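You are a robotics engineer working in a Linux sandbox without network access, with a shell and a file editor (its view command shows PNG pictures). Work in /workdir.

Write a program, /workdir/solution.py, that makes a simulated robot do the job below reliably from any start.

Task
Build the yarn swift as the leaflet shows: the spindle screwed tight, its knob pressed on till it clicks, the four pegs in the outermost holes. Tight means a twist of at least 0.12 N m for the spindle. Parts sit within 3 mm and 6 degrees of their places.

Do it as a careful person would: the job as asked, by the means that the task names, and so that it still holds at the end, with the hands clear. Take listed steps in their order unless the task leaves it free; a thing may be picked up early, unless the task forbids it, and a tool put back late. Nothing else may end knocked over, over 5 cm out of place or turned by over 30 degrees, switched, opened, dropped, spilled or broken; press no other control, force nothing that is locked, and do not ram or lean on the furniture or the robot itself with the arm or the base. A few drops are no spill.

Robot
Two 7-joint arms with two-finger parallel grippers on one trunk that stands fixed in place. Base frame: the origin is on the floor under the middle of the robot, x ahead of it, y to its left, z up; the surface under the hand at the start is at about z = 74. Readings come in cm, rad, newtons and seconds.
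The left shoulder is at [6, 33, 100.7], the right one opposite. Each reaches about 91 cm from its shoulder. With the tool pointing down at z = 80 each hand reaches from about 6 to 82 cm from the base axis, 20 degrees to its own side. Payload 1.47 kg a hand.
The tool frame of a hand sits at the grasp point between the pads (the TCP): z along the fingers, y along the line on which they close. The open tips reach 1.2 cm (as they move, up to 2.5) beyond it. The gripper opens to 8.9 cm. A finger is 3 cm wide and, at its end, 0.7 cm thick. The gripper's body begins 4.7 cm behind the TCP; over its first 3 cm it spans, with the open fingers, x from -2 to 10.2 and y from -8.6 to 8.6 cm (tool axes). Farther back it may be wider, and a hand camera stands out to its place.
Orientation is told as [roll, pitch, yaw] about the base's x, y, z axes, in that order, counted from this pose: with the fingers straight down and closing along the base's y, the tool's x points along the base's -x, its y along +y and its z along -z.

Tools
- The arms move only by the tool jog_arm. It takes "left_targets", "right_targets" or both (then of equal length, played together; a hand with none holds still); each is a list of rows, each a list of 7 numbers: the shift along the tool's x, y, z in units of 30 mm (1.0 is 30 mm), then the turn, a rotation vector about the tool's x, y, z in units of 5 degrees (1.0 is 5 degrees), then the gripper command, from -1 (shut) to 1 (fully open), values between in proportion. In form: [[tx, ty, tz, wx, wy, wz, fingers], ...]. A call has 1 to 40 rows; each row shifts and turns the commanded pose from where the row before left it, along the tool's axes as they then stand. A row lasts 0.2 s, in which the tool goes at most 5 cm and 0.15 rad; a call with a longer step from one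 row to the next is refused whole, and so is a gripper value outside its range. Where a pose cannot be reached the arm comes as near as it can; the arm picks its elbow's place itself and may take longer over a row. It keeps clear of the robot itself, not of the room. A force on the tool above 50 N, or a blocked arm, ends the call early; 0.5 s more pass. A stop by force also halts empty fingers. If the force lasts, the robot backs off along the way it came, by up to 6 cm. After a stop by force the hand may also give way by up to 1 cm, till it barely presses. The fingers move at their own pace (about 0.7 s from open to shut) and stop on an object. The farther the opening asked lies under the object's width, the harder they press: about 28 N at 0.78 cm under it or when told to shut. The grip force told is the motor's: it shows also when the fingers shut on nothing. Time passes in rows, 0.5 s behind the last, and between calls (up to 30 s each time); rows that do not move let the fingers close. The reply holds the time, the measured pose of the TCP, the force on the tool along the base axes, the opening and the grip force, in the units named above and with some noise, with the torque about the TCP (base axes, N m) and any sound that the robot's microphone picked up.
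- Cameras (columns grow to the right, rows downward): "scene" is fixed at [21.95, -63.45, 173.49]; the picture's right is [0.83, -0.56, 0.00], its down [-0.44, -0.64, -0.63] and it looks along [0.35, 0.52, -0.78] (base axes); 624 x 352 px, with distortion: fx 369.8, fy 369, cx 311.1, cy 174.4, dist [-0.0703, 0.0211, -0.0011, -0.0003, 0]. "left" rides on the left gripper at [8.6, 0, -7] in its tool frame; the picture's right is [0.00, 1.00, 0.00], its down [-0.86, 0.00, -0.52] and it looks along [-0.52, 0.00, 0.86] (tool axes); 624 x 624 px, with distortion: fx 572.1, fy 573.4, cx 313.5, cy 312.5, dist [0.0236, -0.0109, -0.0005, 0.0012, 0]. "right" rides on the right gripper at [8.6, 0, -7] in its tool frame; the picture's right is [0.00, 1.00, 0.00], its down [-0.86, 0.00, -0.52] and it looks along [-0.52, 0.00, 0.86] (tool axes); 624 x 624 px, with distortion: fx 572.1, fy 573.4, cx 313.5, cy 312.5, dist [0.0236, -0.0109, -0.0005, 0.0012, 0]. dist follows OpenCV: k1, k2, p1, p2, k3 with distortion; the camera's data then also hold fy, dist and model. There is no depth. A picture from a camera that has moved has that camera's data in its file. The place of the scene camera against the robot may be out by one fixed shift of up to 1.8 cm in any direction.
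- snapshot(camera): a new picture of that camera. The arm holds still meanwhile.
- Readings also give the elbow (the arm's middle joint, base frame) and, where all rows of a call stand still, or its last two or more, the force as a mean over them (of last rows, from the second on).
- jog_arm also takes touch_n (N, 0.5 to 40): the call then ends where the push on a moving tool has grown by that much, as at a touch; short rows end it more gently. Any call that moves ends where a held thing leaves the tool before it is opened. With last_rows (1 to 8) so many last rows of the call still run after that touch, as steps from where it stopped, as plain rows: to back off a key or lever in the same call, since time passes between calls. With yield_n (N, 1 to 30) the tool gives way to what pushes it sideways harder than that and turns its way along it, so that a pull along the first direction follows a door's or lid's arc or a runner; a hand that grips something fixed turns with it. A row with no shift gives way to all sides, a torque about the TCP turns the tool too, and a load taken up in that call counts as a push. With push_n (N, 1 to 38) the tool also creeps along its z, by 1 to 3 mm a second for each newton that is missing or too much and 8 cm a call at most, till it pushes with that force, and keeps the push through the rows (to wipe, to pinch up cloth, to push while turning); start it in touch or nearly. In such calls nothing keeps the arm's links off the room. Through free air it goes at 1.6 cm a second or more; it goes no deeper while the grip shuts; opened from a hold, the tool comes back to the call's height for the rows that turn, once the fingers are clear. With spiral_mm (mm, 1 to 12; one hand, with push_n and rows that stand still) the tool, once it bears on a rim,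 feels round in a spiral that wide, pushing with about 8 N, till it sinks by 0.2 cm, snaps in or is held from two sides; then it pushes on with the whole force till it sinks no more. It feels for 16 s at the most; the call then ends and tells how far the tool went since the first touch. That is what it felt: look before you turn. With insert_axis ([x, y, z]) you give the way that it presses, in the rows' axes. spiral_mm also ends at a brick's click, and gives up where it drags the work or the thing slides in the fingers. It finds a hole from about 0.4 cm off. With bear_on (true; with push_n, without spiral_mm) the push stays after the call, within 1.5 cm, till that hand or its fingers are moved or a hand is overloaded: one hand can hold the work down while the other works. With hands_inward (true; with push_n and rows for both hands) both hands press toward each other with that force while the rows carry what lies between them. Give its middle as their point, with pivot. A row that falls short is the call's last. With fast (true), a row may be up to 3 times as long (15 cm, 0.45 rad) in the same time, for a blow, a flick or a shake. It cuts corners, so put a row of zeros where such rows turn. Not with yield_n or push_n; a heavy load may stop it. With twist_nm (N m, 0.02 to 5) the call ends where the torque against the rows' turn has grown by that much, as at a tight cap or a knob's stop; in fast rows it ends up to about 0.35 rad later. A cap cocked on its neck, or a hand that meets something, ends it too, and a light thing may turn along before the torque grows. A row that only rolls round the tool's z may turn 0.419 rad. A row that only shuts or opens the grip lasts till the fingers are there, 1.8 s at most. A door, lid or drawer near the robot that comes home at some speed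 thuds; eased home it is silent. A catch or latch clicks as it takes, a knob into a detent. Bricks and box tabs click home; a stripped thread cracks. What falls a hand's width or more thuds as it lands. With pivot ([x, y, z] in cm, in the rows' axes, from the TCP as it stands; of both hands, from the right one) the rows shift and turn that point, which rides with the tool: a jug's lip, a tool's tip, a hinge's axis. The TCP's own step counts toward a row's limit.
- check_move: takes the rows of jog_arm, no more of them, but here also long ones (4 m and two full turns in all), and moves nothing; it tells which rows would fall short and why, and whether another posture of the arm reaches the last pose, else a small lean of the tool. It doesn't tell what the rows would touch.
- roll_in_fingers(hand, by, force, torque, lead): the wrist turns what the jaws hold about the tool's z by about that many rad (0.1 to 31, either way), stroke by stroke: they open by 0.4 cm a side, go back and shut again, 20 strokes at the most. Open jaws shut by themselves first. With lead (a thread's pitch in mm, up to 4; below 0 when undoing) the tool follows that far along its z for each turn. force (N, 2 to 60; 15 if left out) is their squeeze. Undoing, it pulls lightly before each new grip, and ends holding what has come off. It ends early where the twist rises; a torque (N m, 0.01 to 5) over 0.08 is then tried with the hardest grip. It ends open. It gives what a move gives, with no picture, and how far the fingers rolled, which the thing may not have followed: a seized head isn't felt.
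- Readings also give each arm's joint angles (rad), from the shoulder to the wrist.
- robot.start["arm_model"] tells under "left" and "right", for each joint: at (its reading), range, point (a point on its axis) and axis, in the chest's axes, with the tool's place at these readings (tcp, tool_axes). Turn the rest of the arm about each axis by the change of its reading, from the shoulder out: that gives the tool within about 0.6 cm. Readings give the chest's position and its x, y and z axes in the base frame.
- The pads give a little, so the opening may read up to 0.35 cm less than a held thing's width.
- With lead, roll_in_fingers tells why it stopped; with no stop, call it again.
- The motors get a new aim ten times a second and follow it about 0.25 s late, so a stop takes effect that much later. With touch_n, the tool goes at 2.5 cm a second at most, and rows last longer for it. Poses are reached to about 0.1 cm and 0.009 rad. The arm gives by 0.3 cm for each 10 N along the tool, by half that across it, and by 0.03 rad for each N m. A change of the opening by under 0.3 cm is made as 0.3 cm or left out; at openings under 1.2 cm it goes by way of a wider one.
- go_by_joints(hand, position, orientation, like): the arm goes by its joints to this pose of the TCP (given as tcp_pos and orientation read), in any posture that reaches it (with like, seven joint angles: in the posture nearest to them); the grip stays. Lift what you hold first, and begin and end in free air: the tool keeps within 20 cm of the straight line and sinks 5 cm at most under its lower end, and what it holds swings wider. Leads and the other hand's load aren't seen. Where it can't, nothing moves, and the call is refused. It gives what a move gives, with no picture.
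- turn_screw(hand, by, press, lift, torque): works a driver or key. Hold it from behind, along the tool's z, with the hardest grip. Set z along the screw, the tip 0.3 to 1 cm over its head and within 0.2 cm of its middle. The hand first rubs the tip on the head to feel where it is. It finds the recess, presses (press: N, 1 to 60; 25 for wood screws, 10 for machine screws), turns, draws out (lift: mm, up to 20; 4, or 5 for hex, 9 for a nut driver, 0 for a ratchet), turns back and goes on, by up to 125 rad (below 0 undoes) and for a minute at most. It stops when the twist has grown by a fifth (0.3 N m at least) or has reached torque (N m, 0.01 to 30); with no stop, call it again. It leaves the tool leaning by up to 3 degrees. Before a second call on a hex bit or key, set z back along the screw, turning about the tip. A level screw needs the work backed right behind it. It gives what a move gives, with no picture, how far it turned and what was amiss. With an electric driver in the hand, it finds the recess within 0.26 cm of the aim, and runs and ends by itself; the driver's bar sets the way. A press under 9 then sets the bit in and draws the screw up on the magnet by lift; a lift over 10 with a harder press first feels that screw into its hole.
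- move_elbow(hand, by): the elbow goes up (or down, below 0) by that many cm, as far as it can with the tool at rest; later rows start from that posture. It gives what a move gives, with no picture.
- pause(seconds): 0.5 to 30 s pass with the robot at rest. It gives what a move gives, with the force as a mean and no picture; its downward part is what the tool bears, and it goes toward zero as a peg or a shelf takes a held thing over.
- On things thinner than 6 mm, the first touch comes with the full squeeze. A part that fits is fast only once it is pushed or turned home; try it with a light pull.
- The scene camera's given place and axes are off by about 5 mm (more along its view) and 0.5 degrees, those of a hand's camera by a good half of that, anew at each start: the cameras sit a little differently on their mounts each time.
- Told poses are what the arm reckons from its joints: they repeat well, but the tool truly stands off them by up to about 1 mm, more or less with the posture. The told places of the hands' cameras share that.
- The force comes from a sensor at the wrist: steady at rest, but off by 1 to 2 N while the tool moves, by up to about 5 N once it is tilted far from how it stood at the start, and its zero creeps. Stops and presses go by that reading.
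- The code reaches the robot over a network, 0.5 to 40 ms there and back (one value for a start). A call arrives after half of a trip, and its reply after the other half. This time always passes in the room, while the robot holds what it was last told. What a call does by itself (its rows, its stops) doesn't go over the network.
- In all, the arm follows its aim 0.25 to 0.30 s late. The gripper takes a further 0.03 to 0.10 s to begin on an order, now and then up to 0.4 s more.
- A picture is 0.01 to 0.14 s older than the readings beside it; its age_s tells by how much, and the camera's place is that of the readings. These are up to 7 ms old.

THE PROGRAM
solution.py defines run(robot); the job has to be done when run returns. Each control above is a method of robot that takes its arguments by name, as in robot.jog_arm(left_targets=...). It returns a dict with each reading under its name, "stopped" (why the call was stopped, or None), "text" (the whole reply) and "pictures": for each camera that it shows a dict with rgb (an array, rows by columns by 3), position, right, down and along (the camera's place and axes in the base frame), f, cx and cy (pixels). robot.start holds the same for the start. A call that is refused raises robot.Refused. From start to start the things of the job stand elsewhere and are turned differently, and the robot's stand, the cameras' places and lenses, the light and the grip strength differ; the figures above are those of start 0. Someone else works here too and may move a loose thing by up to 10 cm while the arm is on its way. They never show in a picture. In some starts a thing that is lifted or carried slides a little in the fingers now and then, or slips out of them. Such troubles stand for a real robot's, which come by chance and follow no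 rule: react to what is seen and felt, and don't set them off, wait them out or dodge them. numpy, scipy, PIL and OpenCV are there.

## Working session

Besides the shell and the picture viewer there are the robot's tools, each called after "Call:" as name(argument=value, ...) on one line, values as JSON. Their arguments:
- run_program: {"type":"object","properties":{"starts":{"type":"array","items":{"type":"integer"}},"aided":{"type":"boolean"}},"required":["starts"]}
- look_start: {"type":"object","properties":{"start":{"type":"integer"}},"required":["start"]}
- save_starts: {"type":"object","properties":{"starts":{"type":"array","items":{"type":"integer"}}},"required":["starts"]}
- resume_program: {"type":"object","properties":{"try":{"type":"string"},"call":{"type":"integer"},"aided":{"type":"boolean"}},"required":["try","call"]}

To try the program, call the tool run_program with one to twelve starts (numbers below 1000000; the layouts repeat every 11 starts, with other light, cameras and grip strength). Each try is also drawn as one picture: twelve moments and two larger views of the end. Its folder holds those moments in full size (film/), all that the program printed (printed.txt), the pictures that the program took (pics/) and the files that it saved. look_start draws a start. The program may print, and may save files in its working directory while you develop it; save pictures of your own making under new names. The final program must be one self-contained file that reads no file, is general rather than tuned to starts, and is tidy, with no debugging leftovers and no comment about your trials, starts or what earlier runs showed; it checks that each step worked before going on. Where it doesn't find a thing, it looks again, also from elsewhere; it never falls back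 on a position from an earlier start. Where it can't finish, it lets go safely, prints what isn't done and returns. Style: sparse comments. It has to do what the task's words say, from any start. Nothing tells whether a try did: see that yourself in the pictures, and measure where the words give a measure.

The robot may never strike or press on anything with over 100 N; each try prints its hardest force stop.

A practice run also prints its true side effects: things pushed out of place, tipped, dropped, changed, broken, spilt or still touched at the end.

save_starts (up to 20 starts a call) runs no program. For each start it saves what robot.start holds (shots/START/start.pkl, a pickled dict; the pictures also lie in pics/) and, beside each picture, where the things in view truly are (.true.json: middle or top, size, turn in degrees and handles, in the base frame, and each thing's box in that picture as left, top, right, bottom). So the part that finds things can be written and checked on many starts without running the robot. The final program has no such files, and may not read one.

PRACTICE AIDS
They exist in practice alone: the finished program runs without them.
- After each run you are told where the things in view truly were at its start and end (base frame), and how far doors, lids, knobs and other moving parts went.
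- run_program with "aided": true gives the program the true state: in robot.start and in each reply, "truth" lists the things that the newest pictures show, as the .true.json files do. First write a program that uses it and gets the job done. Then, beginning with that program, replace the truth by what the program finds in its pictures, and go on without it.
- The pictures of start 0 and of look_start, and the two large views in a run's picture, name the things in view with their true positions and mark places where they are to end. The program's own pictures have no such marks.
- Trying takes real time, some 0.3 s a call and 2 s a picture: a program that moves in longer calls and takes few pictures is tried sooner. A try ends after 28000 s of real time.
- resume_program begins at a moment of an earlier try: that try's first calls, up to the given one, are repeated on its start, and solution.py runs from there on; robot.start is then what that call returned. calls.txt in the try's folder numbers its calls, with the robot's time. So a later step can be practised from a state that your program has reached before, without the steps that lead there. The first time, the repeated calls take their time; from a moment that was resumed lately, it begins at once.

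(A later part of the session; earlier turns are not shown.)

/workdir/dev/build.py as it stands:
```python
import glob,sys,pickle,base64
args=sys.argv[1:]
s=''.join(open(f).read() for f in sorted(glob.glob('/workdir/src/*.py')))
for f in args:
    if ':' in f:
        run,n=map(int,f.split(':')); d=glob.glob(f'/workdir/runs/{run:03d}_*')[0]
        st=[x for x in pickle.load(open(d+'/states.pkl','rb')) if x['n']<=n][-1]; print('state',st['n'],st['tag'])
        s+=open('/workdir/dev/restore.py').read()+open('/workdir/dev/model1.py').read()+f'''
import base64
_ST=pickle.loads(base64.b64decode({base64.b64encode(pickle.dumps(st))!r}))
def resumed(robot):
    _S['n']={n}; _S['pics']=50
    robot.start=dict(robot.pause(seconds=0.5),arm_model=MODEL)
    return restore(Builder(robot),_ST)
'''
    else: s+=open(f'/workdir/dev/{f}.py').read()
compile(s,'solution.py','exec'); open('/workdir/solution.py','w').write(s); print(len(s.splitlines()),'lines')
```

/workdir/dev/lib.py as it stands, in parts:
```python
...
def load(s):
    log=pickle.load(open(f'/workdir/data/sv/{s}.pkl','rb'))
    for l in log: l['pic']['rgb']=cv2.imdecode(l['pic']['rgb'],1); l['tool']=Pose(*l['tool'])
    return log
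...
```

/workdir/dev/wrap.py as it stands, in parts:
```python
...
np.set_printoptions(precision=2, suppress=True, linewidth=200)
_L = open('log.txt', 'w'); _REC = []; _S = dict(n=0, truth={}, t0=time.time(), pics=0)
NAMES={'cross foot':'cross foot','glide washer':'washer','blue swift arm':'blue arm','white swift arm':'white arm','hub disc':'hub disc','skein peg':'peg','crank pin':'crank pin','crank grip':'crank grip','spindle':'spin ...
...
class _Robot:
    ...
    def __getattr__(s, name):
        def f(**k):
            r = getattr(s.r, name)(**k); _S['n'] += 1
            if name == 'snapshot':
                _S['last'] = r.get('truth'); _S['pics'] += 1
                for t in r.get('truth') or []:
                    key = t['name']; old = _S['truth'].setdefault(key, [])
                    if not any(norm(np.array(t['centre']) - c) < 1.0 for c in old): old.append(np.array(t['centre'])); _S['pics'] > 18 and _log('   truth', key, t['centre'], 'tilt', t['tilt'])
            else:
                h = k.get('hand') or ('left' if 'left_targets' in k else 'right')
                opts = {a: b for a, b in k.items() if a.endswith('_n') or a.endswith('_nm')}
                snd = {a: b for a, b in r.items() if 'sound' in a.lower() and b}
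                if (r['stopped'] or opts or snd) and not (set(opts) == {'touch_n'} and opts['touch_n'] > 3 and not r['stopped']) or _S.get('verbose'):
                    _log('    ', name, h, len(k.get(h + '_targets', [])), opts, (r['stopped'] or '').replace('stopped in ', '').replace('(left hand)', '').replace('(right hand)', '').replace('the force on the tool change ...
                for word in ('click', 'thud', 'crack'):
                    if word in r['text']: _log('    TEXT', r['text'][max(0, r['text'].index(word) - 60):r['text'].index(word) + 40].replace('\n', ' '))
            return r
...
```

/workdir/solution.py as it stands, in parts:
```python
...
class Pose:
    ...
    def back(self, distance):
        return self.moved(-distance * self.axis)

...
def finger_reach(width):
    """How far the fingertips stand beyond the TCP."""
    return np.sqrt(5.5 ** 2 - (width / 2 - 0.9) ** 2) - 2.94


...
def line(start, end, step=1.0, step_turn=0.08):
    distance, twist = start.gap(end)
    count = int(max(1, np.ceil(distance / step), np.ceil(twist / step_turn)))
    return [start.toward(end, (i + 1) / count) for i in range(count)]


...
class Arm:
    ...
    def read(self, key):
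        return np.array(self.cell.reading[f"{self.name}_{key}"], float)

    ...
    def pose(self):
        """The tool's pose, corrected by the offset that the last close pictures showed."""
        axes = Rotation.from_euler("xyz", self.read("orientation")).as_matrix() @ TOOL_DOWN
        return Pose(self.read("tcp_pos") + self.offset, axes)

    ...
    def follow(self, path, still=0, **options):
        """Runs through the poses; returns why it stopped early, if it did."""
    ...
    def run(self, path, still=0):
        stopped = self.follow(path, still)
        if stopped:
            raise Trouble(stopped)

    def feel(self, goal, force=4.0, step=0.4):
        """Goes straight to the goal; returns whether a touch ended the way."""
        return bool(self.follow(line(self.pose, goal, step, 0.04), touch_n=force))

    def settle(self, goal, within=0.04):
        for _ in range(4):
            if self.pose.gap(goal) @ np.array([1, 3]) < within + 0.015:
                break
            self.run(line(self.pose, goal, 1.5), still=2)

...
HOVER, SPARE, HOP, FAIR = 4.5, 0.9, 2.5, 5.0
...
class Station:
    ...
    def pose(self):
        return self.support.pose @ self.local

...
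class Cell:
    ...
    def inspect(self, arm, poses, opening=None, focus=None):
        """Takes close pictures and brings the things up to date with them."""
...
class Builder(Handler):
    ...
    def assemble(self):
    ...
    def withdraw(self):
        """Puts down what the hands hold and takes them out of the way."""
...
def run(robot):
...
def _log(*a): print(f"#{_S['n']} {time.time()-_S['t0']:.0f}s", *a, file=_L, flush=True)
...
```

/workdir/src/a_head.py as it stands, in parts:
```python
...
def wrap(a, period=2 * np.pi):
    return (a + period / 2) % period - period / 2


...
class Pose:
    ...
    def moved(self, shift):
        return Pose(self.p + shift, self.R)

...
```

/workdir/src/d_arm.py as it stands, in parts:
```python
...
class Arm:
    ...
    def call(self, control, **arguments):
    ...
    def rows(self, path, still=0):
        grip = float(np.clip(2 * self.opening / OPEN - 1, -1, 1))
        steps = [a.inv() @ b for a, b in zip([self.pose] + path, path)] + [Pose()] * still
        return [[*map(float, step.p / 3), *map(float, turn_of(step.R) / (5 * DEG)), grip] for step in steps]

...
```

```bash
cd /workdir/runs && grep -n -i "press\|knob" 019_start18/log.txt | cut -c1-220 | tail -20; echo; tail -30 019_start18/log.txt | cut -c1-220; echo; tail -20 020_start18/log.txt | cut -c1-220; cat 020_start18/printed.txt | tail
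```

```text
233:#449 1674s TROUBLE in insert : the knob does not go in
234:#451 1689s    truth spindle knob [51.6, 1.0, 87.4] tilt 45
235:#451 1689s   hold knob mid [ 0.01 -0.   -0.01] origin [ 0.01 -0.   -0.  ] rot [-0.  0.  0.] q0.50  |err [-0.29  0.24 -0.2 ] tilt 79.9/45
236:#453 1693s    truth spindle knob [57.6, 6.3, 83.6] tilt 45
237:#453 1693s   hold knob mid [ 0. -0. -0.] origin [ 0. -0. -0.] rot [-0.   0.1  0. ] q0.45  |err [-0.23  0.28 -0.1 ] tilt 80.0/45
243:#462 1719s    truth spindle knob [56.9, 7.5, 82.2] tilt 0
244:#462 1720s   inspect right 1 offset [-0.1   0.27 -0.02] knob q0.77 at [56.67  7.9  82.33] |err [-0.23  0.4   0.13] tilt 0.0/0 
245:#462 1720s   plan knob 0.0 left w2.7 c0.0 lean0u yaw150 -> spindle goal
246:#467 1736s   inspect left 2 offset [-0.25  0.38  0.03] knob q0.72 at [56.66  7.92 82.32] |err [-0.24  0.42  0.12] tilt 0.0/0 
247:#467 1736s   plan knob -1.5 left w2.7 c0.0 lean0u yaw150 -> spindle goal
252:#473 1752s    truth spindle knob [63.2, 4.3, 87.0] tilt 0
253:#473 1752s   hold knob mid [-0.04 -0.   -0.01] origin [-0.04 -0.   -0.01] rot [-0.  0.  0.] q0.56  |err [-0.02  0.03  0.08] tilt 0.3/0
254:#475 1756s   hold knob mid [-0.01 -0.    0.01] origin [-0.01 -0.    0.01] rot [-0.   0.1  0. ] q0.53  |err [-0.01  0.11  0.02] tilt 0.1/0
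260:#482 1772s    truth spindle knob [65.3, 12.0, 83.3] tilt 0
261:#482 1775s   LOSE knob [65.04 12.44 83.45]
262:#482 1777s   inspect left 1 offset [ 0.04 -0.01  0.11] knob q0.13 at [65.04 12.44 83.45] |err [-0.26  0.44  0.15] tilt 0.2/0 LOST ['knob']
263:#489 1798s   FOUND knob [65.33 12.18 83.64] tilt 0 q0.59
264:#489 1798s PRESS
265:#492 1811s   inspect left 1 offset [-0.06  0.17  0.05] knob q0.80 at [65.22 12.25 83.3 ] |err [-0.08  0.25  0.  ] tilt 0.1/0 
268:#498 1846s TROUBLE in press : the left arm fell short of its way

#453 1694s   insert lean21d yaw124 told seat [58.22  5.49 84.03]
#458 1706s      jog_arm right 3 {'touch_n': 3}  p [58.14  5.52 83.74] F [-0.7 -0.8 -0.2] T [0.14, -0.08, -0.03] w 2.64 
#458 1706s   inserted off [-0.08  0.03 -0.29]
#462 1719s    truth spindle knob [56.9, 7.5, 82.2] tilt 0
#462 1720s   inspect right 1 offset [-0.1   0.27 -0.02] knob q0.77 at [56.67  7.9  82.33] |err [-0.23  0.4   0.13] tilt 0.0/0 
#462 1720s   plan knob 0.0 left w2.7 c0.0 lean0u yaw150 -> spindle goal
#467 1736s   inspect left 2 offset [-0.25  0.38  0.03] knob q0.72 at [56.66  7.92 82.32] |err [-0.24  0.42  0.12] tilt 0.0/0 
#467 1736s   plan knob -1.5 left w2.7 c0.0 lean0u yaw150 -> spindle goal
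#468 1740s      jog_arm left 12 {'touch_n': 3.5}  p [56.99  7.61 83.94] F [ 0.   0.3 -0.1] T [-0.02, 0.02, 0.03] w 3.56 
#469 1740s      jog_arm left 1 {'touch_n': 3.5}  p [56.9   7.55 83.89] F [0.4 0.3 0. ] T [-0.02, 0.06, 0.03] w 3.56 
#471 1748s      jog_arm left 5 {'touch_n': 8}  p [56.9   7.56 86.42] F [ 0.7  0.5 -0.4] T [-0.05, 0.12, 0.03] w 2.76 
#471 1748s   taken w 2.76 grip 26.3
#473 1752s    truth spindle knob [63.2, 4.3, 87.0] tilt 0
#473 1752s   hold knob mid [-0.04 -0.   -0.01] origin [-0.04 -0.   -0.01] rot [-0.  0.  0.] q0.56  |err [-0.02  0.03  0.08] tilt 0.3/0
#475 1756s   hold knob mid [-0.01 -0.    0.01] origin [-0.01 -0.    0.01] rot [-0.   0.1  0. ] q0.53  |err [-0.01  0.11  0.02] tilt 0.1/0
#475 1757s   inspect left 2 offset [-0.22  0.38  0.1 ] foot |err [-0.25  0.5  -0.01] tilt 0.0/0 dyaw -0.3 
#475 1757s   aim shift [-0.03  0.03  0.01]
#475 1757s   insert lean0d yaw165 told seat [65.33 12.08 85.14]
#478 1767s      jog_arm left 5 {'touch_n': 3} stopped in row 5 (left hand): the force on the tool changed  p [65.34 12.03 84.95] F [0.2 0.7 0.6] T [-0.08, 0.09, 0.03] w 2.76 
#478 1767s   inserted off [ 0.01 -0.05 -0.19]
#482 1772s    truth spindle knob [65.3, 12.0, 83.3] tilt 0
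#482 1775s   LOSE knob [65.04 12.44 83.45]
#482 1777s   inspect left 1 offset [ 0.04 -0.01  0.11] knob q0.13 at [65.04 12.44 83.45] |err [-0.26  0.44  0.15] tilt 0.2/0 LOST ['knob']
#489 1798s   FOUND knob [65.33 12.18 83.64] tilt 0 q0.59
#489 1798s PRESS
#492 1811s   inspect left 1 offset [-0.06  0.17  0.05] knob q0.80 at [65.22 12.25 83.3 ] |err [-0.08  0.25  0.  ] tilt 0.1/0 
#497 1821s      jog_arm left 4 {'touch_n': 3} stopped in row 4 (left hand): the force on the tool changed  p [65.3  12.03 86.95] F [0.3 0.5 0.4] T [-0.03, 0.08, 0.03] w 0.0 
#498 1846s      jog_arm left 27 {'touch_n': 30}  p [65.44 11.92 86.74] F [-8.3  3.3 23.1] T [0.04, 0.26, 0.04] w 0.0 
#498 1846s TROUBLE in press : the left arm fell short of its way
#498 1846s END pics 87 cpu 111

#271 1073s      jog_arm left 6 {'touch_n': 2.5}  p [67.13  9.08 84.02] F [ 0.7  0.6 -1.1] T [-0.07, 0.08, 0.02] w 3.0 
#271 1073s == wiggle touch off [-0.019 -0.175  1.92 ] F [ 0.7  0.6 -1.1] T [-0.07  0.08  0.02] | None
#275 1085s      jog_arm left 6 {'touch_n': 2.5}  p [67.21  9.18 83.98] F [ 0.7  0.2 -1.3] T [-0.03, 0.08, 0.02] w 3.0 
#275 1085s == wiggle touch off [ 0.061 -0.075  1.88 ] F [ 0.7  0.2 -1.3] T [-0.03  0.08  0.02] | None
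#281 1100s      jog_arm left 6 {'touch_n': 2.5}  p [67.07  9.14 83.98] F [ 0.2  0.6 -1.4] T [-0.08, 0.02, 0.03] w 3.0 
#281 1100s == spiral touch off [-0.079 -0.115  1.88 ] F [ 0.2  0.6 -1.4] T [-0.08  0.02  0.03] | None
#287 1114s      jog_arm left 6 {'touch_n': 2.5} stopped in row 5 (left hand): the force on the tool changed  p [67.14  9.02 84.65] F [ 0.1  0.7 -0.3] T [0.0, 0.08, 0.03] w 3.0 
#287 1114s == spiral touch off [-0.009 -0.235  2.55 ] F [ 0.1  0.7 -0.3] T [0.   0.08 0.03] | stopped in row 5 (left hand): the force on the tool changed by as much as was asked; the commanded pose now lies on the row's 
#288 1143s      jog_arm left 3 {'push_n': 4} stopped in row 3 (left hand): it sank and bears again, or is p [67.14  9.   82.03] F [0.4 0.9 0.2] T [-0.06, 0.05, 0.02] w 3.0 
#288 1143s 312, -0.024]
right_elbow: [13.3, -36.6, 129.29]
left joints allow a turn about the tool's z of: [2.793, -4.014]
the left tool went since the first touch: [-0.01, -0.06, -2.59]
chest position: [0.02, 0.0, 100.69]
chest axes: [[1.0, 0.0, 0.0], [0.0, 1.0, 0.0], [0.0, 0.0, 1.0]]
stopped in row 3 (left hand): it sank and bears again, or is held from two sides; the commanded pose is now the measured one
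#288 1143s    then off [-0.009 -0.255 -0.07 ] F [0.4 0.9 0.2] T [-0.06  0.05  0.02] | stopped in row 3 (left hand): it sank and bears again, or is held from two sides; the commanded pose is now the measured one
#289 1144s    truth blue swift arm [65.2, 11.9, 80.2] tilt 0
#289 1144s    HOLD [0.007 0.014 0.004] [ 0.037  0.055 -0.199]  |err [-0.171  0.289 -0.008] tilt 0.0/0 dyaw -0.1
#290 1148s END pics 52 cpu 1
calls 290 real 1148 cpu 1
```

```bash
cd /workdir/runs && grep -n "" 021_start22/log.txt | cut -c1-200 | sed -n '150,290p' | grep -v "truth" | head -120
```

```text
150:#300 1132s   inspect right 2 offset [0.02 0.02 0.  ] foot |err [0.02 0.02 0.01] tilt 0.1/0 dyaw 0.1 
151:#300 1132s   insert lean10u yaw-150 told seat [64.99 -2.66 84.15]
152:#302 1141s      jog_arm right 13 {'touch_n': 3}  p [65.02 -2.68 84.01] F [ 0.  -0.2  1.1] T [-0.02, -0.01, 0.0] w 3.33 
153:#302 1141s   inserted off [ 0.03 -0.02 -0.14]
155:#306 1147s   inspect right 1 offset [ 0.01 -0.07  0.  ] hub disc q0.67 at [64.62 -2.92 81.59] |err [ 0.02 -0.02  0.09] tilt 0.1/0 
156:#306 1147s PRESS
157:#306 1147s BRING knob [ 62.48 -48.55  75.19] 1
158:#306 1152s   plan knob 9.0 right w2.7 c0.5 lean11d yaw-101 -> blue arm via
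159:#310 1166s   inspect right 2 offset [0.02 0.05 0.01] knob q0.72 at [ 62.46 -48.57  75.21] |err [-0.04  0.13  0.01] tilt 138.4/143 
160:#310 1166s   plan knob 7.0 right w2.7 c0.5 lean18d yaw-105 -> blue arm via
161:#314 1175s   taken w 2.75 grip 28.1
163:#316 1188s   hold knob mid [-0.01  0.    0.  ] origin [-0.01  0.   -0.  ] rot [-0.  -0.1 -0. ] q0.66  |err [-0.01  0.04  0.11] tilt 80.0/84
165:#318 1193s   hold knob mid [-0.02  0.   -0.01] origin [-0.02  0.   -0.01] rot [-0.  -0.2 -0. ] q0.65  |err [-0.03  0.01 -0.02] tilt 80.2/84
166:#318 1193s   inspect right 2 offset [ 0.02 -0.02 -0.  ] foot |err [0.02 0.02 0.01] tilt 0.1/0 dyaw 0.1 
167:#318 1193s   aim shift [-0.03  0.    0.  ]
168:#318 1193s   insert lean40u yaw-136 told seat [57.57  3.55 84.44]
169:#321 1201s      jog_arm right 4 {'touch_n': 3}  p [57.58  3.53 84.29] F [-0.1  0.   0.7] T [-0.03, 0.01, -0.01] w 2.75 
170:#321 1201s   inserted off [ 0.01 -0.02 -0.15]
172:#325 1207s   inspect right 1 offset [-0.03 -0.05  0.  ] knob q0.68 at [58.16  4.12 82.52] |err [-0.04  0.02  0.12] tilt 84.8/84 
173:#325 1207s   plan knob 4.9 left w2.7 c0.5 lean10d yaw-135 -> board via
174:#330 1223s   inspect left 2 offset [-0.14 -0.02 -0.  ] knob q0.76 at [58.23  3.99 82.58] |err [ 0.03 -0.11  0.18] tilt 54.9/84 
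175:#330 1223s   plan knob 3.4 left w2.7 c0.0 lean10d yaw-178 -> board via
176:#334 1231s   inspect left 2 offset [-0.06  0.06 -0.  ] knob q0.74 at [58.13  4.16 82.6 ] |err [-0.07  0.06  0.2 ] tilt 55.6/84 
177:#334 1231s   plan knob 3.5 left w2.7 c0.0 lean11u yaw91 -> board via
178:#338 1241s   inspect left 2 offset [0.04 0.07 0.01] knob q0.73 at [58.31  4.17 82.51] |err [0.11 0.07 0.11] tilt 84.2/84 
179:#338 1241s   plan knob 4.9 left w2.7 c0.5 lean9d yaw-132 -> board via
180:#342 1252s   inspect left 2 offset [-0.03 -0.05  0.01] knob q0.77 at [58.31  4.08 82.5 ] |err [ 0.11 -0.02  0.1 ] tilt 78.4/84 
181:#342 1252s   plan knob 4.6 left w2.7 c0.5 lean18d yaw-142 -> board via
182:#346 1260s   inspect left 2 offset [-0.07 -0.04  0.01] knob q0.70 at [58.32  4.07 82.39] |err [ 0.12 -0.03 -0.01] tilt 107.9/84 
183:#346 1260s TROUBLE in take : the knob does not keep still
184:#346 1266s   plan knob 7.3 left w2.7 c0.0 lean18d yaw-148 -> white arm via
185:#350 1279s   inspect left 2 offset [-0.06  0.01  0.01] knob q0.76 at [58.37  4.02 82.51] |err [ 0.17 -0.08  0.11] tilt 76.3/84 
186:#350 1279s   plan knob 4.8 left w2.7 c0.5 lean1d yaw-173 -> board via
187:#354 1287s   inspect left 2 offset [-0.03  0.04  0.  ] knob q0.76 at [58.36  3.97 82.48] |err [ 0.16 -0.13  0.08] tilt 81.5/84 
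188:#354 1287s   plan knob 3.3 left w2.7 c0.5 lean6d yaw180 -> board via
189:#358 1299s   taken w 2.75 grip 27.9
191:#360 1307s   hold knob mid [-0.01 -0.   -0.  ] origin [-0.01 -0.   -0.  ] rot [ 0.  -0.1  0. ] q0.70  |err [ 0.18 -0.12  0.07] tilt 25.0/53
193:#362 1313s   hold knob mid [-0.01 -0.   -0.  ] origin [-0.01 -0.   -0.  ] rot [ 0.  -0.1  0. ] q0.63  |err [ 0.19 -0.21  0.11] tilt 25.0/53
194:#362 1313s   inspect left 2 offset [-0.04  0.   -0.  ] foot |err [ 0.04 -0.05  0.01] tilt 0.1/0 dyaw 0.6 
195:#362 1313s   insert lean50u yaw-135 told seat [41.85 -3.6  77.12]
196:#365 1320s      jog_arm left 4 {'touch_n': 3} row 4 : TOUCH p [41.97 -3.59 77.26] F [-1.1  1.4  0.1] T [-0.13, -0.12, -0.18] w 2.72 
197:#365 1320s   inserted off [0.12 0.01 0.14]
199:#369 1326s   LOSE knob [42.68 -2.83 75.62]
200:#369 1326s   FOUND knob [42.68 -2.02 75.43] tilt 81 q0.76
201:#369 1326s   inspect left 1 offset [ 0.01 -0.01 -0.  ] knob q0.76 at [42.68 -2.02 75.43] |err [-0.02 -0.12  0.13] tilt 81.1/81 
202:#369 1327s   plan knob 4.8 right w2.7 c0.5 lean6d yaw-66 -> board via
203:#374 1344s   inspect right 2 offset [ 0.05 -0.13  0.  ] knob q0.72 at [42.86 -2.03 75.54] |err [ 0.16 -0.13  0.24] tilt 51.9/81 
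204:#374 1344s   plan knob 3.3 right w2.7 c0.0 lean22d yaw-114 -> board via
205:#378 1352s   inspect right 2 offset [ 0.05 -0.1   0.  ] knob q0.60 at [42.66 -1.99 75.54] |err [-0.04 -0.09  0.24] tilt 52.6/81 
206:#378 1352s   plan knob 3.4 left w2.7 c0.0 lean8u yaw144 -> board via
207:#383 1369s   inspect left 2 offset [-0.01  0.06  0.  ] knob q0.72 at [42.69 -1.89 75.43] |err [-0.01  0.01  0.13] tilt 80.6/81 
208:#383 1369s   plan knob 4.6 right w2.7 c0.5 lean21d yaw-67 -> board via
209:#388 1387s   inspect right 2 offset [ 0.1  -0.08  0.01] knob q0.63 at [42.88 -1.96 75.53] |err [ 0.18 -0.06  0.23] tilt 55.4/81 
210:#388 1387s   plan knob 3.4 right w2.7 c0.0 lean25d yaw-115 -> board via
211:#392 1395s   inspect right 2 offset [ 0.03 -0.11  0.  ] knob q0.55 at [42.98 -2.06 75.54] |err [ 0.28 -0.16  0.24] tilt 51.0/81 
212:#392 1395s TROUBLE in take : the knob does not keep still
213:#392 1401s   plan knob 3.5 left w2.7 c0.0 lean6d yaw-157 -> board via
214:#397 1421s   inspect left 2 offset [-0.03  0.01  0.01] knob q0.79 at [42.69 -1.94 75.42] |err [-0.01 -0.04  0.12] tilt 80.9/81 
215:#397 1421s   plan knob 4.8 right w2.7 c0.5 lean6d yaw-66 -> board via
216:#402 1439s   inspect right 2 offset [ 0.08 -0.12  0.  ] knob q0.62 at [43.08 -2.37 75.15] |err [ 0.38 -0.47 -0.15] tilt 0.0/81 
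217:#402 1439s   plan knob -0.6 right w2.7 c0.5 lean0u yaw-60 -> spindle goal
218:#407 1449s   taken w 2.75 grip 28.0
220:#410 1464s   hold knob mid [ 0.31 -0.   -0.48] origin [ 0.31 -0.   -0.48] rot [-0.   0.2  0. ] q0.44  |err [-0.11  0.18  0.28] tilt 0.4/82
222:#412 1468s   hold knob mid [ 0. -0.  0.] origin [ 0. -0.  0.] rot [-0.  0.  0.] q0.46  |err [-0.17  0.2   0.29] tilt 0.3/82
223:#412 1469s   inspect right 2 offset [-0.09 -0.    0.  ] foot |err [-0.04  0.03  0.01] tilt 0.1/0 dyaw 0.2 
224:#412 1469s   insert lean0d yaw135 told seat [65.06 -3.29 84.72]
225:#417 1491s      jog_arm right 9 {'touch_n': 3} row 5 : TOUCH p [65.11 -3.28 85.77] F [-0.2 -0.1  0.1] T [0.02, -0.03, 0.02] w 2.72 
226:#422 1501s      jog_arm right 11 {'touch_n': 3} row 6 : TOUCH p [65.23 -3.18 85.68] F [-0.5  0.3  1.1] T [-0.03, -0.08, 0.0] w 2.72 
227:#425 1509s      jog_arm right 10 {'touch_n': 3} row 6 : TOUCH p [64.93 -3.2  85.71] F [-0.5  0.2  0.8] T [-0.04, -0.06, -0.01] w 2.72 
228:#431 1523s      jog_arm right 10 {'touch_n': 3} row 7 : TOUCH p [65.13 -3.47 85.66] F [-0.2  0.4  0.5] T [-0.03, -0.07, -0.01] w 2.69 
229:#432 1525s   NOT IN off [ 0.05 -0.23  1.36]
231:#434 1530s   hold knob mid [-0.2  -0.   -0.28] origin [-0.2  -0.   -0.28] rot [-0.   0.3  0. ] q0.69  |err [-0.34  0.22  0.2 ] tilt 0.4/79
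232:#436 1535s   hold knob mid [-0.    0.    0.01] origin [-0.    0.    0.01] rot [ 0.   0.1 -0. ] q0.62  |err [-0.26  0.18  0.2 ] tilt 0.7/79
233:#436 1535s   inspect right 2 offset [-0.09  0.02  0.  ] foot |err [-0.02  0.05  0.01] tilt 0.1/0 dyaw 0.1 
234:#436 1535s   insert lean0d yaw165 told seat [65.46 -3.08 84.44]
235:#441 1560s      jog_arm right 8 {'touch_n': 3} row 3 : TOUCH p [65.46 -3.09 85.55] F [-0.2  0.6  1.1] T [-0.05, -0.09, -0.01] w 2.64 
236:#447 1575s      jog_arm right 11 {'touch_n': 3} row 6 : TOUCH p [65.55 -2.97 85.53] F [-0.8 -0.1  0.5] T [-0.01, -0.09, 0.0] w 2.64 
237:#453 1589s      jog_arm right 11 {'touch_n': 3} row 6 : TOUCH p [65.34 -2.97 85.54] F [-0.3  0.1  0.7] T [-0.03, -0.02, 0.0] w 2.64 
238:#457 1599s      jog_arm right 11 {'touch_n': 3} row 6 : TOUCH p [65.48 -3.27 85.55] F [-0.4  0.2  0.4] T [-0.03, -0.08, 0.0] w 2.64 
239:#460 1609s      jog_arm right 11 {'touch_n': 3} row 7 : TOUCH p [65.43 -2.8  85.55] F [-0.5  0.3  0.5] T [-0.05, -0.08, 0.0] w 2.64 
240:#466 1624s      jog_arm right 11 {'touch_n': 3} row 6 : TOUCH p [65.32 -3.23 85.54] F [-0.4  0.5  0.7] T [-0.06, -0.09, -0.01] w 2.64 
241:#470 1635s      jog_arm right 11 {'touch_n': 3} row 6 : TOUCH p [65.64 -3.16 85.51] F [-0.3  0.3  0.4] T [-0.03, -0.09, -0.01] w 2.59 
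242:#471 1638s   NOT IN off [ 0.18 -0.07  1.44]
243:#473 1644s   hold knob mid [ 0.01 -0.   -0.18] origin [ 0.01 -0.   -0.18] rot [-0.   0.2  0. ] q0.52  |err [-0.21  0.3   0.26] tilt 0.4/80
244:#475 1649s   hold knob mid [0.   0.   0.02] origin [0.01 0.   0.02] rot [ 0.   0.2 -0. ] q0.54  |err [-0.22  0.22  0.18] tilt 0.5/80
245:#475 1650s   inspect right 2 offset [-0.08 -0.    0.  ] foot |err [-0.02  0.03  0.01] tilt 0.1/0 dyaw 0.1 
246:#475 1650s TROUBLE in leave : there is no room to set the knob down
247:#475 1650s TROUBLE in recover : there is no place to put the knob down
248:#475 1651s TROUBLE in recover : there is no place to put the knob down
249:#475 1651s TROUBLE in recover : there is no place to put the knob down
250:#475 1652s TROUBLE in recover : there is no place to put the knob down
251:#475 1653s TROUBLE in recover : there is no place to put the knob down
252:#475 1653s TROUBLE in recover : there is no place to put the knob down
253:#475 1654s TROUBLE in recover : there is no place to put the knob down
254:#475 1654s TROUBLE in recover : there is no place to put the knob down
255:#475 1655s TROUBLE in recover : there is no place to put the knob down
256:#475 1655s TROUBLE in bring : a step failed time and again
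257:#475 1656s TROUBLE in recover : there is no place to put the knob down
258:#475 1656s TROUBLE in recover : there is no place to put the knob down
259:#475 1657s TROUBLE in recover : there is no place to put the knob down
260:#475 1657s TROUBLE in recover : there is no place to put the knob down
261:#475 1658s TROUBLE in recover : there is no place to put the knob down
262:#475 1659s TROUBLE in recover : there is no place to put the knob down
263:#475 1659s TROUBLE in recover : there is no place to put the knob down
264:#475 1660s TROUBLE in recover : there is no place to put the knob down
265:#476 1681s      jog_arm right 40 {'touch_n': 3} row 3 : TOUCH p [65.17 -3.43 85.53] F [-0.3  0.1  0.6] T [-0.02, -0.06, 0.0] w 2.59 
266:#479 1695s END pics 109 cpu 133
```

```bash
cd /workdir && sed -n '488,500p' runs/019_start18/calls.txt; python3 - <<'E'
import pickle
S=pickle.load(open('runs/019_start18/states.pkl','rb')); print([(s['n'],s['tag']) for s in S[-4:]], S[-1].keys())
E
cat > dev/x1.py <<'E'


def _run(robot):
    c = resumed(robot)
    knob = c.knob; seat = c.places[knob]; arm = c.arms[0]
    def show(tag):
        t = c.reading['text']; _log(tag, 'p', arm.pose.p, 'F', arm.read('contact_force'), 'q', arm.read('joint angles'), '|', [l for l in t.split('\n') if not l.startswith(('left_', 'right_', 'chest', 'clock'))])
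    tool = Pose(seat.pose.p + (2.3 + finger_reach(0)) * Z, arm.pose.R)
    show('start')
    arm.settle(tool.back(1.2), 0.08)
    arm.feel(tool.back(-0.3), 3, 0.25); show('touch')
    for force in 15, 22, 30, 38, 38:
        arm.follow([], 10, push_n=force); show(f'push {force}')
        if 'click' in c.reading['text']: break
    arm.run(line(arm.pose, tool.back(HOVER))); show('up')
    c.inspect(arm, [arm.pose], 0.0, knob)
    knob.station = seat; knob.pose = seat.pose; c.base.append(knob)
    try:
        c.assemble(); print('built')
    except Trouble as t: print('stopped', t)
    c.withdraw()
E
python3 dev/build.py wrap 19:492 x1; tail -c 1500 solution.py | head -20; grep -n "_run = run" solution.py
```

```text
488 936.2 s jog_arm
489 936.2 s snapshot
490 943.1 s jog_arm
491 948.7 s jog_arm
492 948.7 s snapshot
493 950.6 s jog_arm
494 951.8 s jog_arm
495 952.9 s jog_arm
496 954.1 s jog_arm
497 955.7 s jog_arm
498 961.7 s jog_arm
[(475, 'inspect'), (482, 'inspect'), (489, 'press'), (492, 'inspect')] dict_keys(['n', 'fixed', 'parts', 'lost', 'base', 'rotor', 'arms', 'tag'])
state 492 inspect
2115 lines
HSUYmrwAQAAaAdoCksAhZRoDIeUUpQoSwFLA4WUaBSJQxgA0qi729+4v4DxkcVc/dA/ANCm855llL+UdJRiavcBAABHQCHMzMzMzM1q+AEAAGipaKxDCJqZmZmZmQVAlIaUUpRq/AEAAEdAIczMzMzMzWr9AQAATmr+AQAAaAdoCksAhZRoDIeUUpQoSwFLA4WUaBSJQxgkozPon4H6vwDAElIJxnG/oJxj2wWBBECUdJRiaAdoCksAhZRoDIeUUpQoSwFLA0sDhpRoFIlDSILAWogBpOC/t7fUSmApSr8FKD/UOVXrPwIwPeqhlS0/FtzQvf7/7z+cUSbp1pBRP5Mvjow6Veu/UkDoHSiWSD89lgmAAKTgv5R0lGKGlHVljAN0YWeUjAdpbnNwZWN0lHUu'))
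def resumed(robot):
    _S['n']=492; _S['pics']=50
    robot.start=dict(robot.pause(seconds=0.5),arm_model=MODEL)
    return restore(Builder(robot),_ST)


def _run(robot):
    c = resumed(robot)
    knob = c.knob; seat = c.places[knob]; arm = c.arms[0]
    def show(tag):
        t = c.reading['text']; _log(tag, 'p', arm.pose.p, 'F', arm.read('contact_force'), 'q', arm.read('joint angles'), '|', [l for l in t.split('\n') if not l.startswith(('left_', 'right_', 'chest', 'clock'))])
    tool = Pose(seat.pose.p + (2.3 + finger_reach(0)) * Z, arm.pose.R)
    show('start')
    arm.settle(tool.back(1.2), 0.08)
    arm.feel(tool.back(-0.3), 3, 0.25); show('touch')
    for force in 15, 22, 30, 38, 38:
        arm.follow([], 10, push_n=force); show(f'push {force}')
        if 'click' in c.reading['text']: break
    arm.run(line(arm.pose, tool.back(HOVER))); show('up')
2062:_run = run
```

```bash
cd /workdir && python3 - <<'E'
s=open('dev/wrap.py').read()
s=s.replace("""                for word in ('click', 'thud', 'crack'):""","""                print(_S['n'], h, *r[h + '_joint angles'], *r[h + '_tcp_pos'], *r[h + '_orientation'], *r[h + '_elbow'], file=_Q, flush=True)
                extra = [l for l in r['text'].split('\\n') if not l.startswith(('left_', 'right_', 'chest', 'clock', 'left joints', 'right joints', 'stopped in row', 'the left tool went', 'the right tool went'))]
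                if extra: print(_S['n'], *extra, file=_T, flush=True)
                for word in ('click', 'thud', 'crack', 'short'):""")
s=s.replace("_L = open('log.txt', 'w');","_Q = open('q.txt', 'w'); _T = open('text.txt', 'w'); _L = open('log.txt', 'w');")
s=s.replace("r['text'].index(word) + 40]","r['text'].index(word) + 140]")
open('dev/wrap.py','w').write(s)
E
python3 dev/build.py wrap 19:492 x1
```

```text
state 492 inspect
2118 lines
```

Call:
resume_program(try="019_start18", call=492, aided=true)

```text
start 18: the program ran to its end; ended at 968 s after 9 calls; force stops 0; side effects: none; picture: runs/022_start18/film.png
truly, at the start (base frame, cm): cross foot middle [66.6, 53.2, 76.0], turned -137.0 degrees; glide washer middle [61.6, -4.1, 75.8], turned 147.0 degrees; blue swift arm middle [52.5, 34.5, 75.8], turned -90.0 degrees; white swift arm middle [52.5, -10.5, 75.8], turned -90.0 degrees; hub disc middle [81.9, -25.3, 75.3], turned 146.0 degrees; skein peg middle [73.6, -2.2, 79.7], turned -179.0 degrees; skein peg middle [60.9, -19.1, 79.7], turned 11.0 degrees; skein peg middle [81.4, -18.1, 79.7], turned 100.0 degrees; skein peg middle [71.4, -16.3, 79.7], turned -10.0 degrees; crank pin middle [67.4, 36.0, 78.0], turned 155.0 degrees; crank grip middle [72.1, 37.3, 76.7], turned -74.0 degrees; spindle middle [69.8, 29.5, 76.2], turned -97.0 degrees; spindle knob middle [63.8, -27.6, 76.1], turned -7.0 degrees; swift foot middle [65.0, 12.0, 76.1], turned -90.0 degrees; swift work board middle [65.0, 12.0, 75.4], turned -90.0 degrees
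truly, at the end (base frame, cm): cross foot middle [65.4, 12.0, 76.1], turned 169.0 degrees; glide washer middle [65.4, 11.9, 78.9], turned -161.0 degrees; blue swift arm middle [65.4, 12.0, 80.2], turned 124.0 degrees; white swift arm middle [65.5, 12.0, 80.2], turned -146.0 degrees; hub disc middle [65.4, 11.9, 81.5], turned 165.0 degrees; skein peg middle [75.6, -18.6, 80.1], turned 172.0 degrees; skein peg middle [61.0, -19.1, 79.7], turned 11.0 degrees; skein peg middle [81.5, -18.1, 79.7], turned 100.0 degrees; skein peg middle [71.5, -16.3, 79.7], turned -10.0 degrees; crank pin middle [67.4, 36.0, 78.0], turned 155.0 degrees; crank grip middle [72.1, 37.3, 76.7], turned -74.0 degrees; spindle knob middle [65.4, 12.0, 83.2], turned -39.0 degrees; swift foot middle [65.4, 12.0, 76.1], turned -101.0 degrees; swift work board middle [65.1, 12.0, 75.4], turned -90.0 degrees; swift leaflet middle [93.3, 17.7, 87.3], turned -90.0 degrees
Traceback (most recent call last):
  File "solution.py", line 2067, in run
    try: _run(_Robot(robot))
         ~~~~^^^^^^^^^^^^^^^
  File "solution.py", line 2112, in _run
    arm.run(line(arm.pose, tool.back(HOVER))); show('up')
    ~~~~~~~^^^^^^^^^^^^^^^^^^^^^^^^^^^^^^^^^^
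  File "solution.py", line 506, in run
    stopped = self.follow(path, still)
  File "solution.py", line 502, in follow
    raise Trouble(f"the {self.name} arm fell short of its way")
<run_path>.Trouble: the left arm fell short of its way

calls 501 real 773 cpu 1
```

```bash
cd /workdir/runs/022_start18; cut -c1-420 log.txt | head -30; cat text.txt | cut -c1-400; cat q.txt; tail -12 calls.txt
```

```text
#493 704s start p [65.3  12.48 89.69] F [0.3 0.4 0.2] q [ 0.23  0.61  0.14  1.4  -0.09  1.14  0.13] | []
#495 710s      jog_arm left 7 {'touch_n': 3} row 7 : TOUCH p [65.33 12.04 86.93] F [0.2 0.5 0.1] T [-0.03, 0.05, 0.03] w 0.0 
#495 710s touch p [65.27 12.21 86.98] F [0.2 0.5 0.1] q [ 0.24  0.64  0.14  1.44 -0.1   1.08  0.14] | ["left joints allow a turn about the tool's z of: [3.491, -3.142]", "stopped in row 7 (left hand): the force on the tool changed by as much as was asked; the commanded pose now lies on the row's line, as far along as the tool got"]
#496 721s      jog_arm left 10 {'push_n': 15}  p [65.55 12.02 86.8 ] F [-4.1  2.9 15.1] T [0.0, 0.11, 0.03] w 0.0 
#496 721s push 15 p [65.49 12.19 86.85] F [-4.1  2.9 15.1] q [ 0.24  0.64  0.14  1.44 -0.1   1.06  0.14] | ["left joints allow a turn about the tool's z of: [3.491, -3.316]"]
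#497 732s      jog_arm left 10 {'push_n': 22}  p [65.57 12.03 86.79] F [-5.5  2.8 20.3] T [-0.02, 0.14, 0.03] w 0.0 
#497 732s push 22 p [65.51 12.2  86.84] F [-5.5  2.8 20.3] q [ 0.24  0.64  0.14  1.44 -0.1   1.05  0.14] | ["left joints allow a turn about the tool's z of: [3.491, -3.316]"]
#498 745s      jog_arm left 10 {'push_n': 30}  p [65.59 12.01 86.78] F [-10.5   4.8  30. ] T [0.02, 0.3, 0.03] w 0.0 
#498 745s push 30 p [65.53 12.18 86.83] F [-10.5   4.8  30. ] q [ 0.24  0.64  0.14  1.44 -0.1   1.05  0.14] | ["left joints allow a turn about the tool's z of: [3.491, -3.316]"]
#499 757s      jog_arm left 10 {'push_n': 38}  p [65.69 11.93 86.79] F [-13.5   5.8  38. ] T [0.1, 0.41, 0.03] w 0.0 
#499 757s push 38 p [65.63 12.1  86.84] F [-13.5   5.8  38. ] q [ 0.24  0.64  0.14  1.44 -0.1   1.05  0.14] | ["left joints allow a turn about the tool's z of: [3.491, -3.316]"]
#500 768s      jog_arm left 10 {'push_n': 38}  p [65.71 11.91 86.77] F [-14.1   5.9  39.1] T [0.09, 0.41, 0.02] w 0.0 
#500 768s push 38 p [65.65 12.08 86.82] F [-14.1   5.9  39.1] q [ 0.24  0.64  0.14  1.44 -0.1   1.05  0.14] | ["left joints allow a turn about the tool's z of: [3.491, -3.316]", 'heard: snap']
#501 773s Traceback (most recent call last):
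  File "solution.py", line 2067, in run
    try: _run(_Robot(robot))
         ~~~~^^^^^^^^^^^^^^^
  File "solution.py", line 2112, in _run
    arm.run(line(arm.pose, tool.back(HOVER))); show('up')
    ~~~~~~~^^^^^^^^^^^^^^^^^^^^^^^^^^^^^^^^^^
  File "solution.py", line 506, in run
    stopped = self.follow(path, still)
  File "solution.py", line 502, in follow
    raise Trouble(f"the {self.name} arm fell short of its way")
<run_path>.Trouble: the left arm fell short of its way

#501 773s END pics 50 cpu 1
500 heard: snap
493 right -0.257 0.11 -0.279 1.735 0.03 1.302 -0.047 50.22 -58.34 103.01 0.002 0.0 2.646 13.6 -36.5 129.29
494 left 0.237 0.623 0.14 1.429 -0.094 1.096 0.134 65.24 12.11 87.93 -0.003 -0.002 2.882 26.6 27.3 121.39
495 left 0.237 0.637 0.138 1.435 -0.096 1.077 0.136 65.33 12.04 86.93 -0.003 -0.002 2.882 26.79 27.2 121.11
496 left 0.239 0.641 0.136 1.438 -0.098 1.061 0.138 65.55 12.02 86.8 -0.003 0.009 2.883 26.91 27.21 121.09
497 left 0.237 0.639 0.138 1.442 -0.098 1.054 0.136 65.57 12.03 86.79 -0.002 0.012 2.883 26.91 27.21 121.09
498 left 0.237 0.639 0.138 1.443 -0.098 1.052 0.136 65.59 12.01 86.78 -0.002 0.015 2.882 26.91 27.21 121.09
499 left 0.237 0.642 0.136 1.438 -0.098 1.051 0.136 65.69 11.93 86.79 -0.002 0.017 2.883 26.89 27.2 121.0
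500 left 0.239 0.644 0.136 1.438 -0.099 1.049 0.136 65.71 11.91 86.77 -0.001 0.019 2.882 27.0 27.21 121.01
501 left 0.236 0.628 0.14 1.408 -0.087 1.134 0.129 64.93 12.19 88.18 0.0 -0.025 2.881 26.71 27.3 121.32
490 943.1 s jog_arm
491 948.7 s jog_arm
492 948.7 s snapshot
493 949.8 s pause
494 951.2 s jog_arm
495 953.1 s jog_arm
496 955.7 s jog_arm
497 958.3 s jog_arm
498 960.8 s jog_arm
499 963.4 s jog_arm
500 966.0 s jog_arm
501 967.5 s jog_arm
```

```bash
cd /workdir && grep -n -A26 "def press" runs/019_start18/solution.py | cut -c1-170; grep -n "heard" runs/*/printed.txt runs/*/log.txt 2>/dev/null | head
```

```text
1725:    def press(self, knob, seat):
1726-        """Presses the knob with the shut fingertips until it clicks."""
1727-        grips = Grips([Pose([0, 0, 2.3 + finger_reach(0)], tool_axes(0))], [0.0], [0])
1728-        for force in 30, 40, 40:
1729-            stances = Stances(self.arms, knob, grips, seat.pose, 1.0, self.things)
1730-            best = np.argmin(stances.costs[:, 0])
1731-            arm, tool = self.arms[best], stances.tool(best, 0)
1732-            self.inspect(arm, [tool.back(3)], 0.0, knob)
1733-            arm.settle(tool.back(1.4))
1734-            arm.feel(tool, 3)
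1735-            arm.follow(line(arm.pose, tool.back(-1.6), 0.07), touch_n=force)
1736-            clicked = "click" in self.reading["text"]
1737-            arm.run(line(arm.pose, tool.back(HOVER)))
1738-            if clicked:
1739-                return
1740-        raise Trouble("the knob did not click")
1741-
1742-    def build(self):
1743-        self.moving = []
1744-        self.survey()
1745-        foot, blue, white, cross_foot, *pegs, washer, hub_disc, knob, crank_grip, spindle, crank_pin = self.parts
1746-        if np.sin(foot.pose.yaw) > 0:
1747-            foot.pose = foot.pose @ level([0, 0, 0], np.pi)
1748-        self.mount(cross_foot, Station(foot, level([0, 0, 0], np.pi / 2), 2.4), self.base)
1749-        self.bring(spindle, [Station(foot, Pose([0, 0, 1.15]), 1.25)])
1750-        self.tighten(spindle)
1751-        self.mount(washer, Station(spindle, Pose([0, 0, 3.3]), 4.4), self.base)
runs/022_start18/log.txt:13:#500 768s push 38 p [65.65 12.08 86.82] F [-14.1   5.9  39.1] q [ 0.24  0.64  0.14  1.44 -0.1   1.05  0.14] | ["left joints allow a turn about the tool's z of: [3.491, -3.316]", 'heard: snap']
```

```bash
cd /workdir && cat > dev/x1.py <<'E'


def _run(robot):
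    c = resumed(robot)
    knob = c.knob; seat = c.places[knob]; arm = c.arms[0]
    def show(tag):
        t = c.reading['text']; _log(tag, 'p', arm.pose.p, 'F', arm.read('contact_force'), 'T', arm.read('torque'), '|', [l for l in t.split('\n') if l.startswith(('heard', 'stopped'))])
    def nudge(shift):
        return arm.call("jog_arm", **{f"{arm.name}_targets": arm.rows(line(arm.pose, arm.pose.moved(shift), 0.3), 3)})
    tool = Pose(seat.pose.p + (2.3 + finger_reach(0)) * Z, arm.pose.R)
    show('start')
    arm.settle(tool.back(1.2), 0.08)
    arm.feel(tool.back(-0.3), 3, 0.25); show('touch')
    pushed = np.zeros(3)
    for force in 8, 13, 18, 22, 26, 29, 32, 35, 38, 41, 44, 46:
        shift = (arm.read("contact_force") - force * Z) * [0.03, 0.03, 0.075]
        pushed += shift
        s = nudge(shift); show(f'push {force} {pushed}')
        if s or 'heard' in c.reading['text']: break
    nudge(-pushed); show('released')
    arm.run(line(arm.pose, tool.back(HOVER))); show('up')
    c.inspect(arm, [arm.pose], 0.0, knob)
    knob.station = seat; knob.pose = seat.pose; c.base.append(knob)
    try:
        c.assemble(); print('built')
    except Trouble as t: print('stopped', t)
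    c.withdraw()
E
sed -i "s/for word in ('click', 'thud', 'crack', 'short')/for word in ('heard', 'short')/" dev/wrap.py; python3 dev/build.py wrap 19:492 x1
```

```text
state 492 inspect
2124 lines
```

Call:
resume_program(try="019_start18", call=492, aided=true)

```text
start 18: the program ran to its end; ended at 1373 s after 225 calls; force stops 0; side effects: none; picture: runs/023_start18/film.png
truly, at the start (base frame, cm): cross foot middle [66.6, 53.2, 76.0], turned -137.0 degrees; glide washer middle [61.6, -4.1, 75.8], turned 147.0 degrees; blue swift arm middle [52.5, 34.5, 75.8], turned -90.0 degrees; white swift arm middle [52.5, -10.5, 75.8], turned -90.0 degrees; hub disc middle [81.9, -25.3, 75.3], turned 146.0 degrees; skein peg middle [73.6, -2.2, 79.7], turned -179.0 degrees; skein peg middle [60.9, -19.1, 79.7], turned 11.0 degrees; skein peg middle [81.4, -18.1, 79.7], turned 100.0 degrees; skein peg middle [71.4, -16.3, 79.7], turned -10.0 degrees; crank pin middle [67.4, 36.0, 78.0], turned 155.0 degrees; crank grip middle [72.1, 37.3, 76.7], turned -74.0 degrees; spindle middle [69.8, 29.5, 76.2], turned -97.0 degrees; spindle knob middle [63.8, -27.6, 76.1], turned -7.0 degrees; swift foot middle [65.0, 12.0, 76.1], turned -90.0 degrees; swift work board middle [65.0, 12.0, 75.4], turned -90.0 degrees
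truly, at the end (base frame, cm): cross foot middle [65.3, 12.0, 76.1], turned 179.0 degrees; glide washer middle [65.4, 12.0, 78.9], turned -151.0 degrees; blue swift arm middle [65.4, 12.0, 80.2], turned 133.0 degrees; white swift arm middle [65.4, 12.0, 80.2], turned -137.0 degrees; hub disc middle [65.4, 12.0, 81.5], turned 173.0 degrees; skein peg middle [54.0, 1.5, 84.3], turned -154.0 degrees; skein peg middle [76.8, 22.6, 84.3], turned 57.0 degrees; skein peg middle [76.0, 0.7, 84.3], turned 27.0 degrees; crank pin middle [61.0, 8.0, 82.6], turned 147.0 degrees; crank grip middle [61.0, 8.0, 83.7], turned -91.0 degrees; spindle knob middle [65.3, 12.0, 83.2], turned -31.0 degrees; swift foot middle [65.3, 12.0, 76.1], turned -91.0 degrees; swift work board middle [65.0, 12.0, 75.4], turned -90.0 degrees; swift leaflet middle [93.3, 17.7, 87.3], turned -90.0 degrees
Trying again: no free way for the right hand.
Trying again: no free way for the right hand.
Trying again: no free way for the right hand.
Trying again: no free way for the right hand.
Trying again: no free way for the right hand.
Trying again: no free way for the right hand.
Trying again: no free way for the right hand.
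Trying again: no free way for the right hand.
Trying again: no free way for the right hand.
Trying again: no free way for the right hand.
Trying again: no free way for the right hand.
Trying again: no free way for the right hand.
Trying again: no free way for the right hand.
stopped a step failed time and again
calls 717 real 615 cpu 50
```

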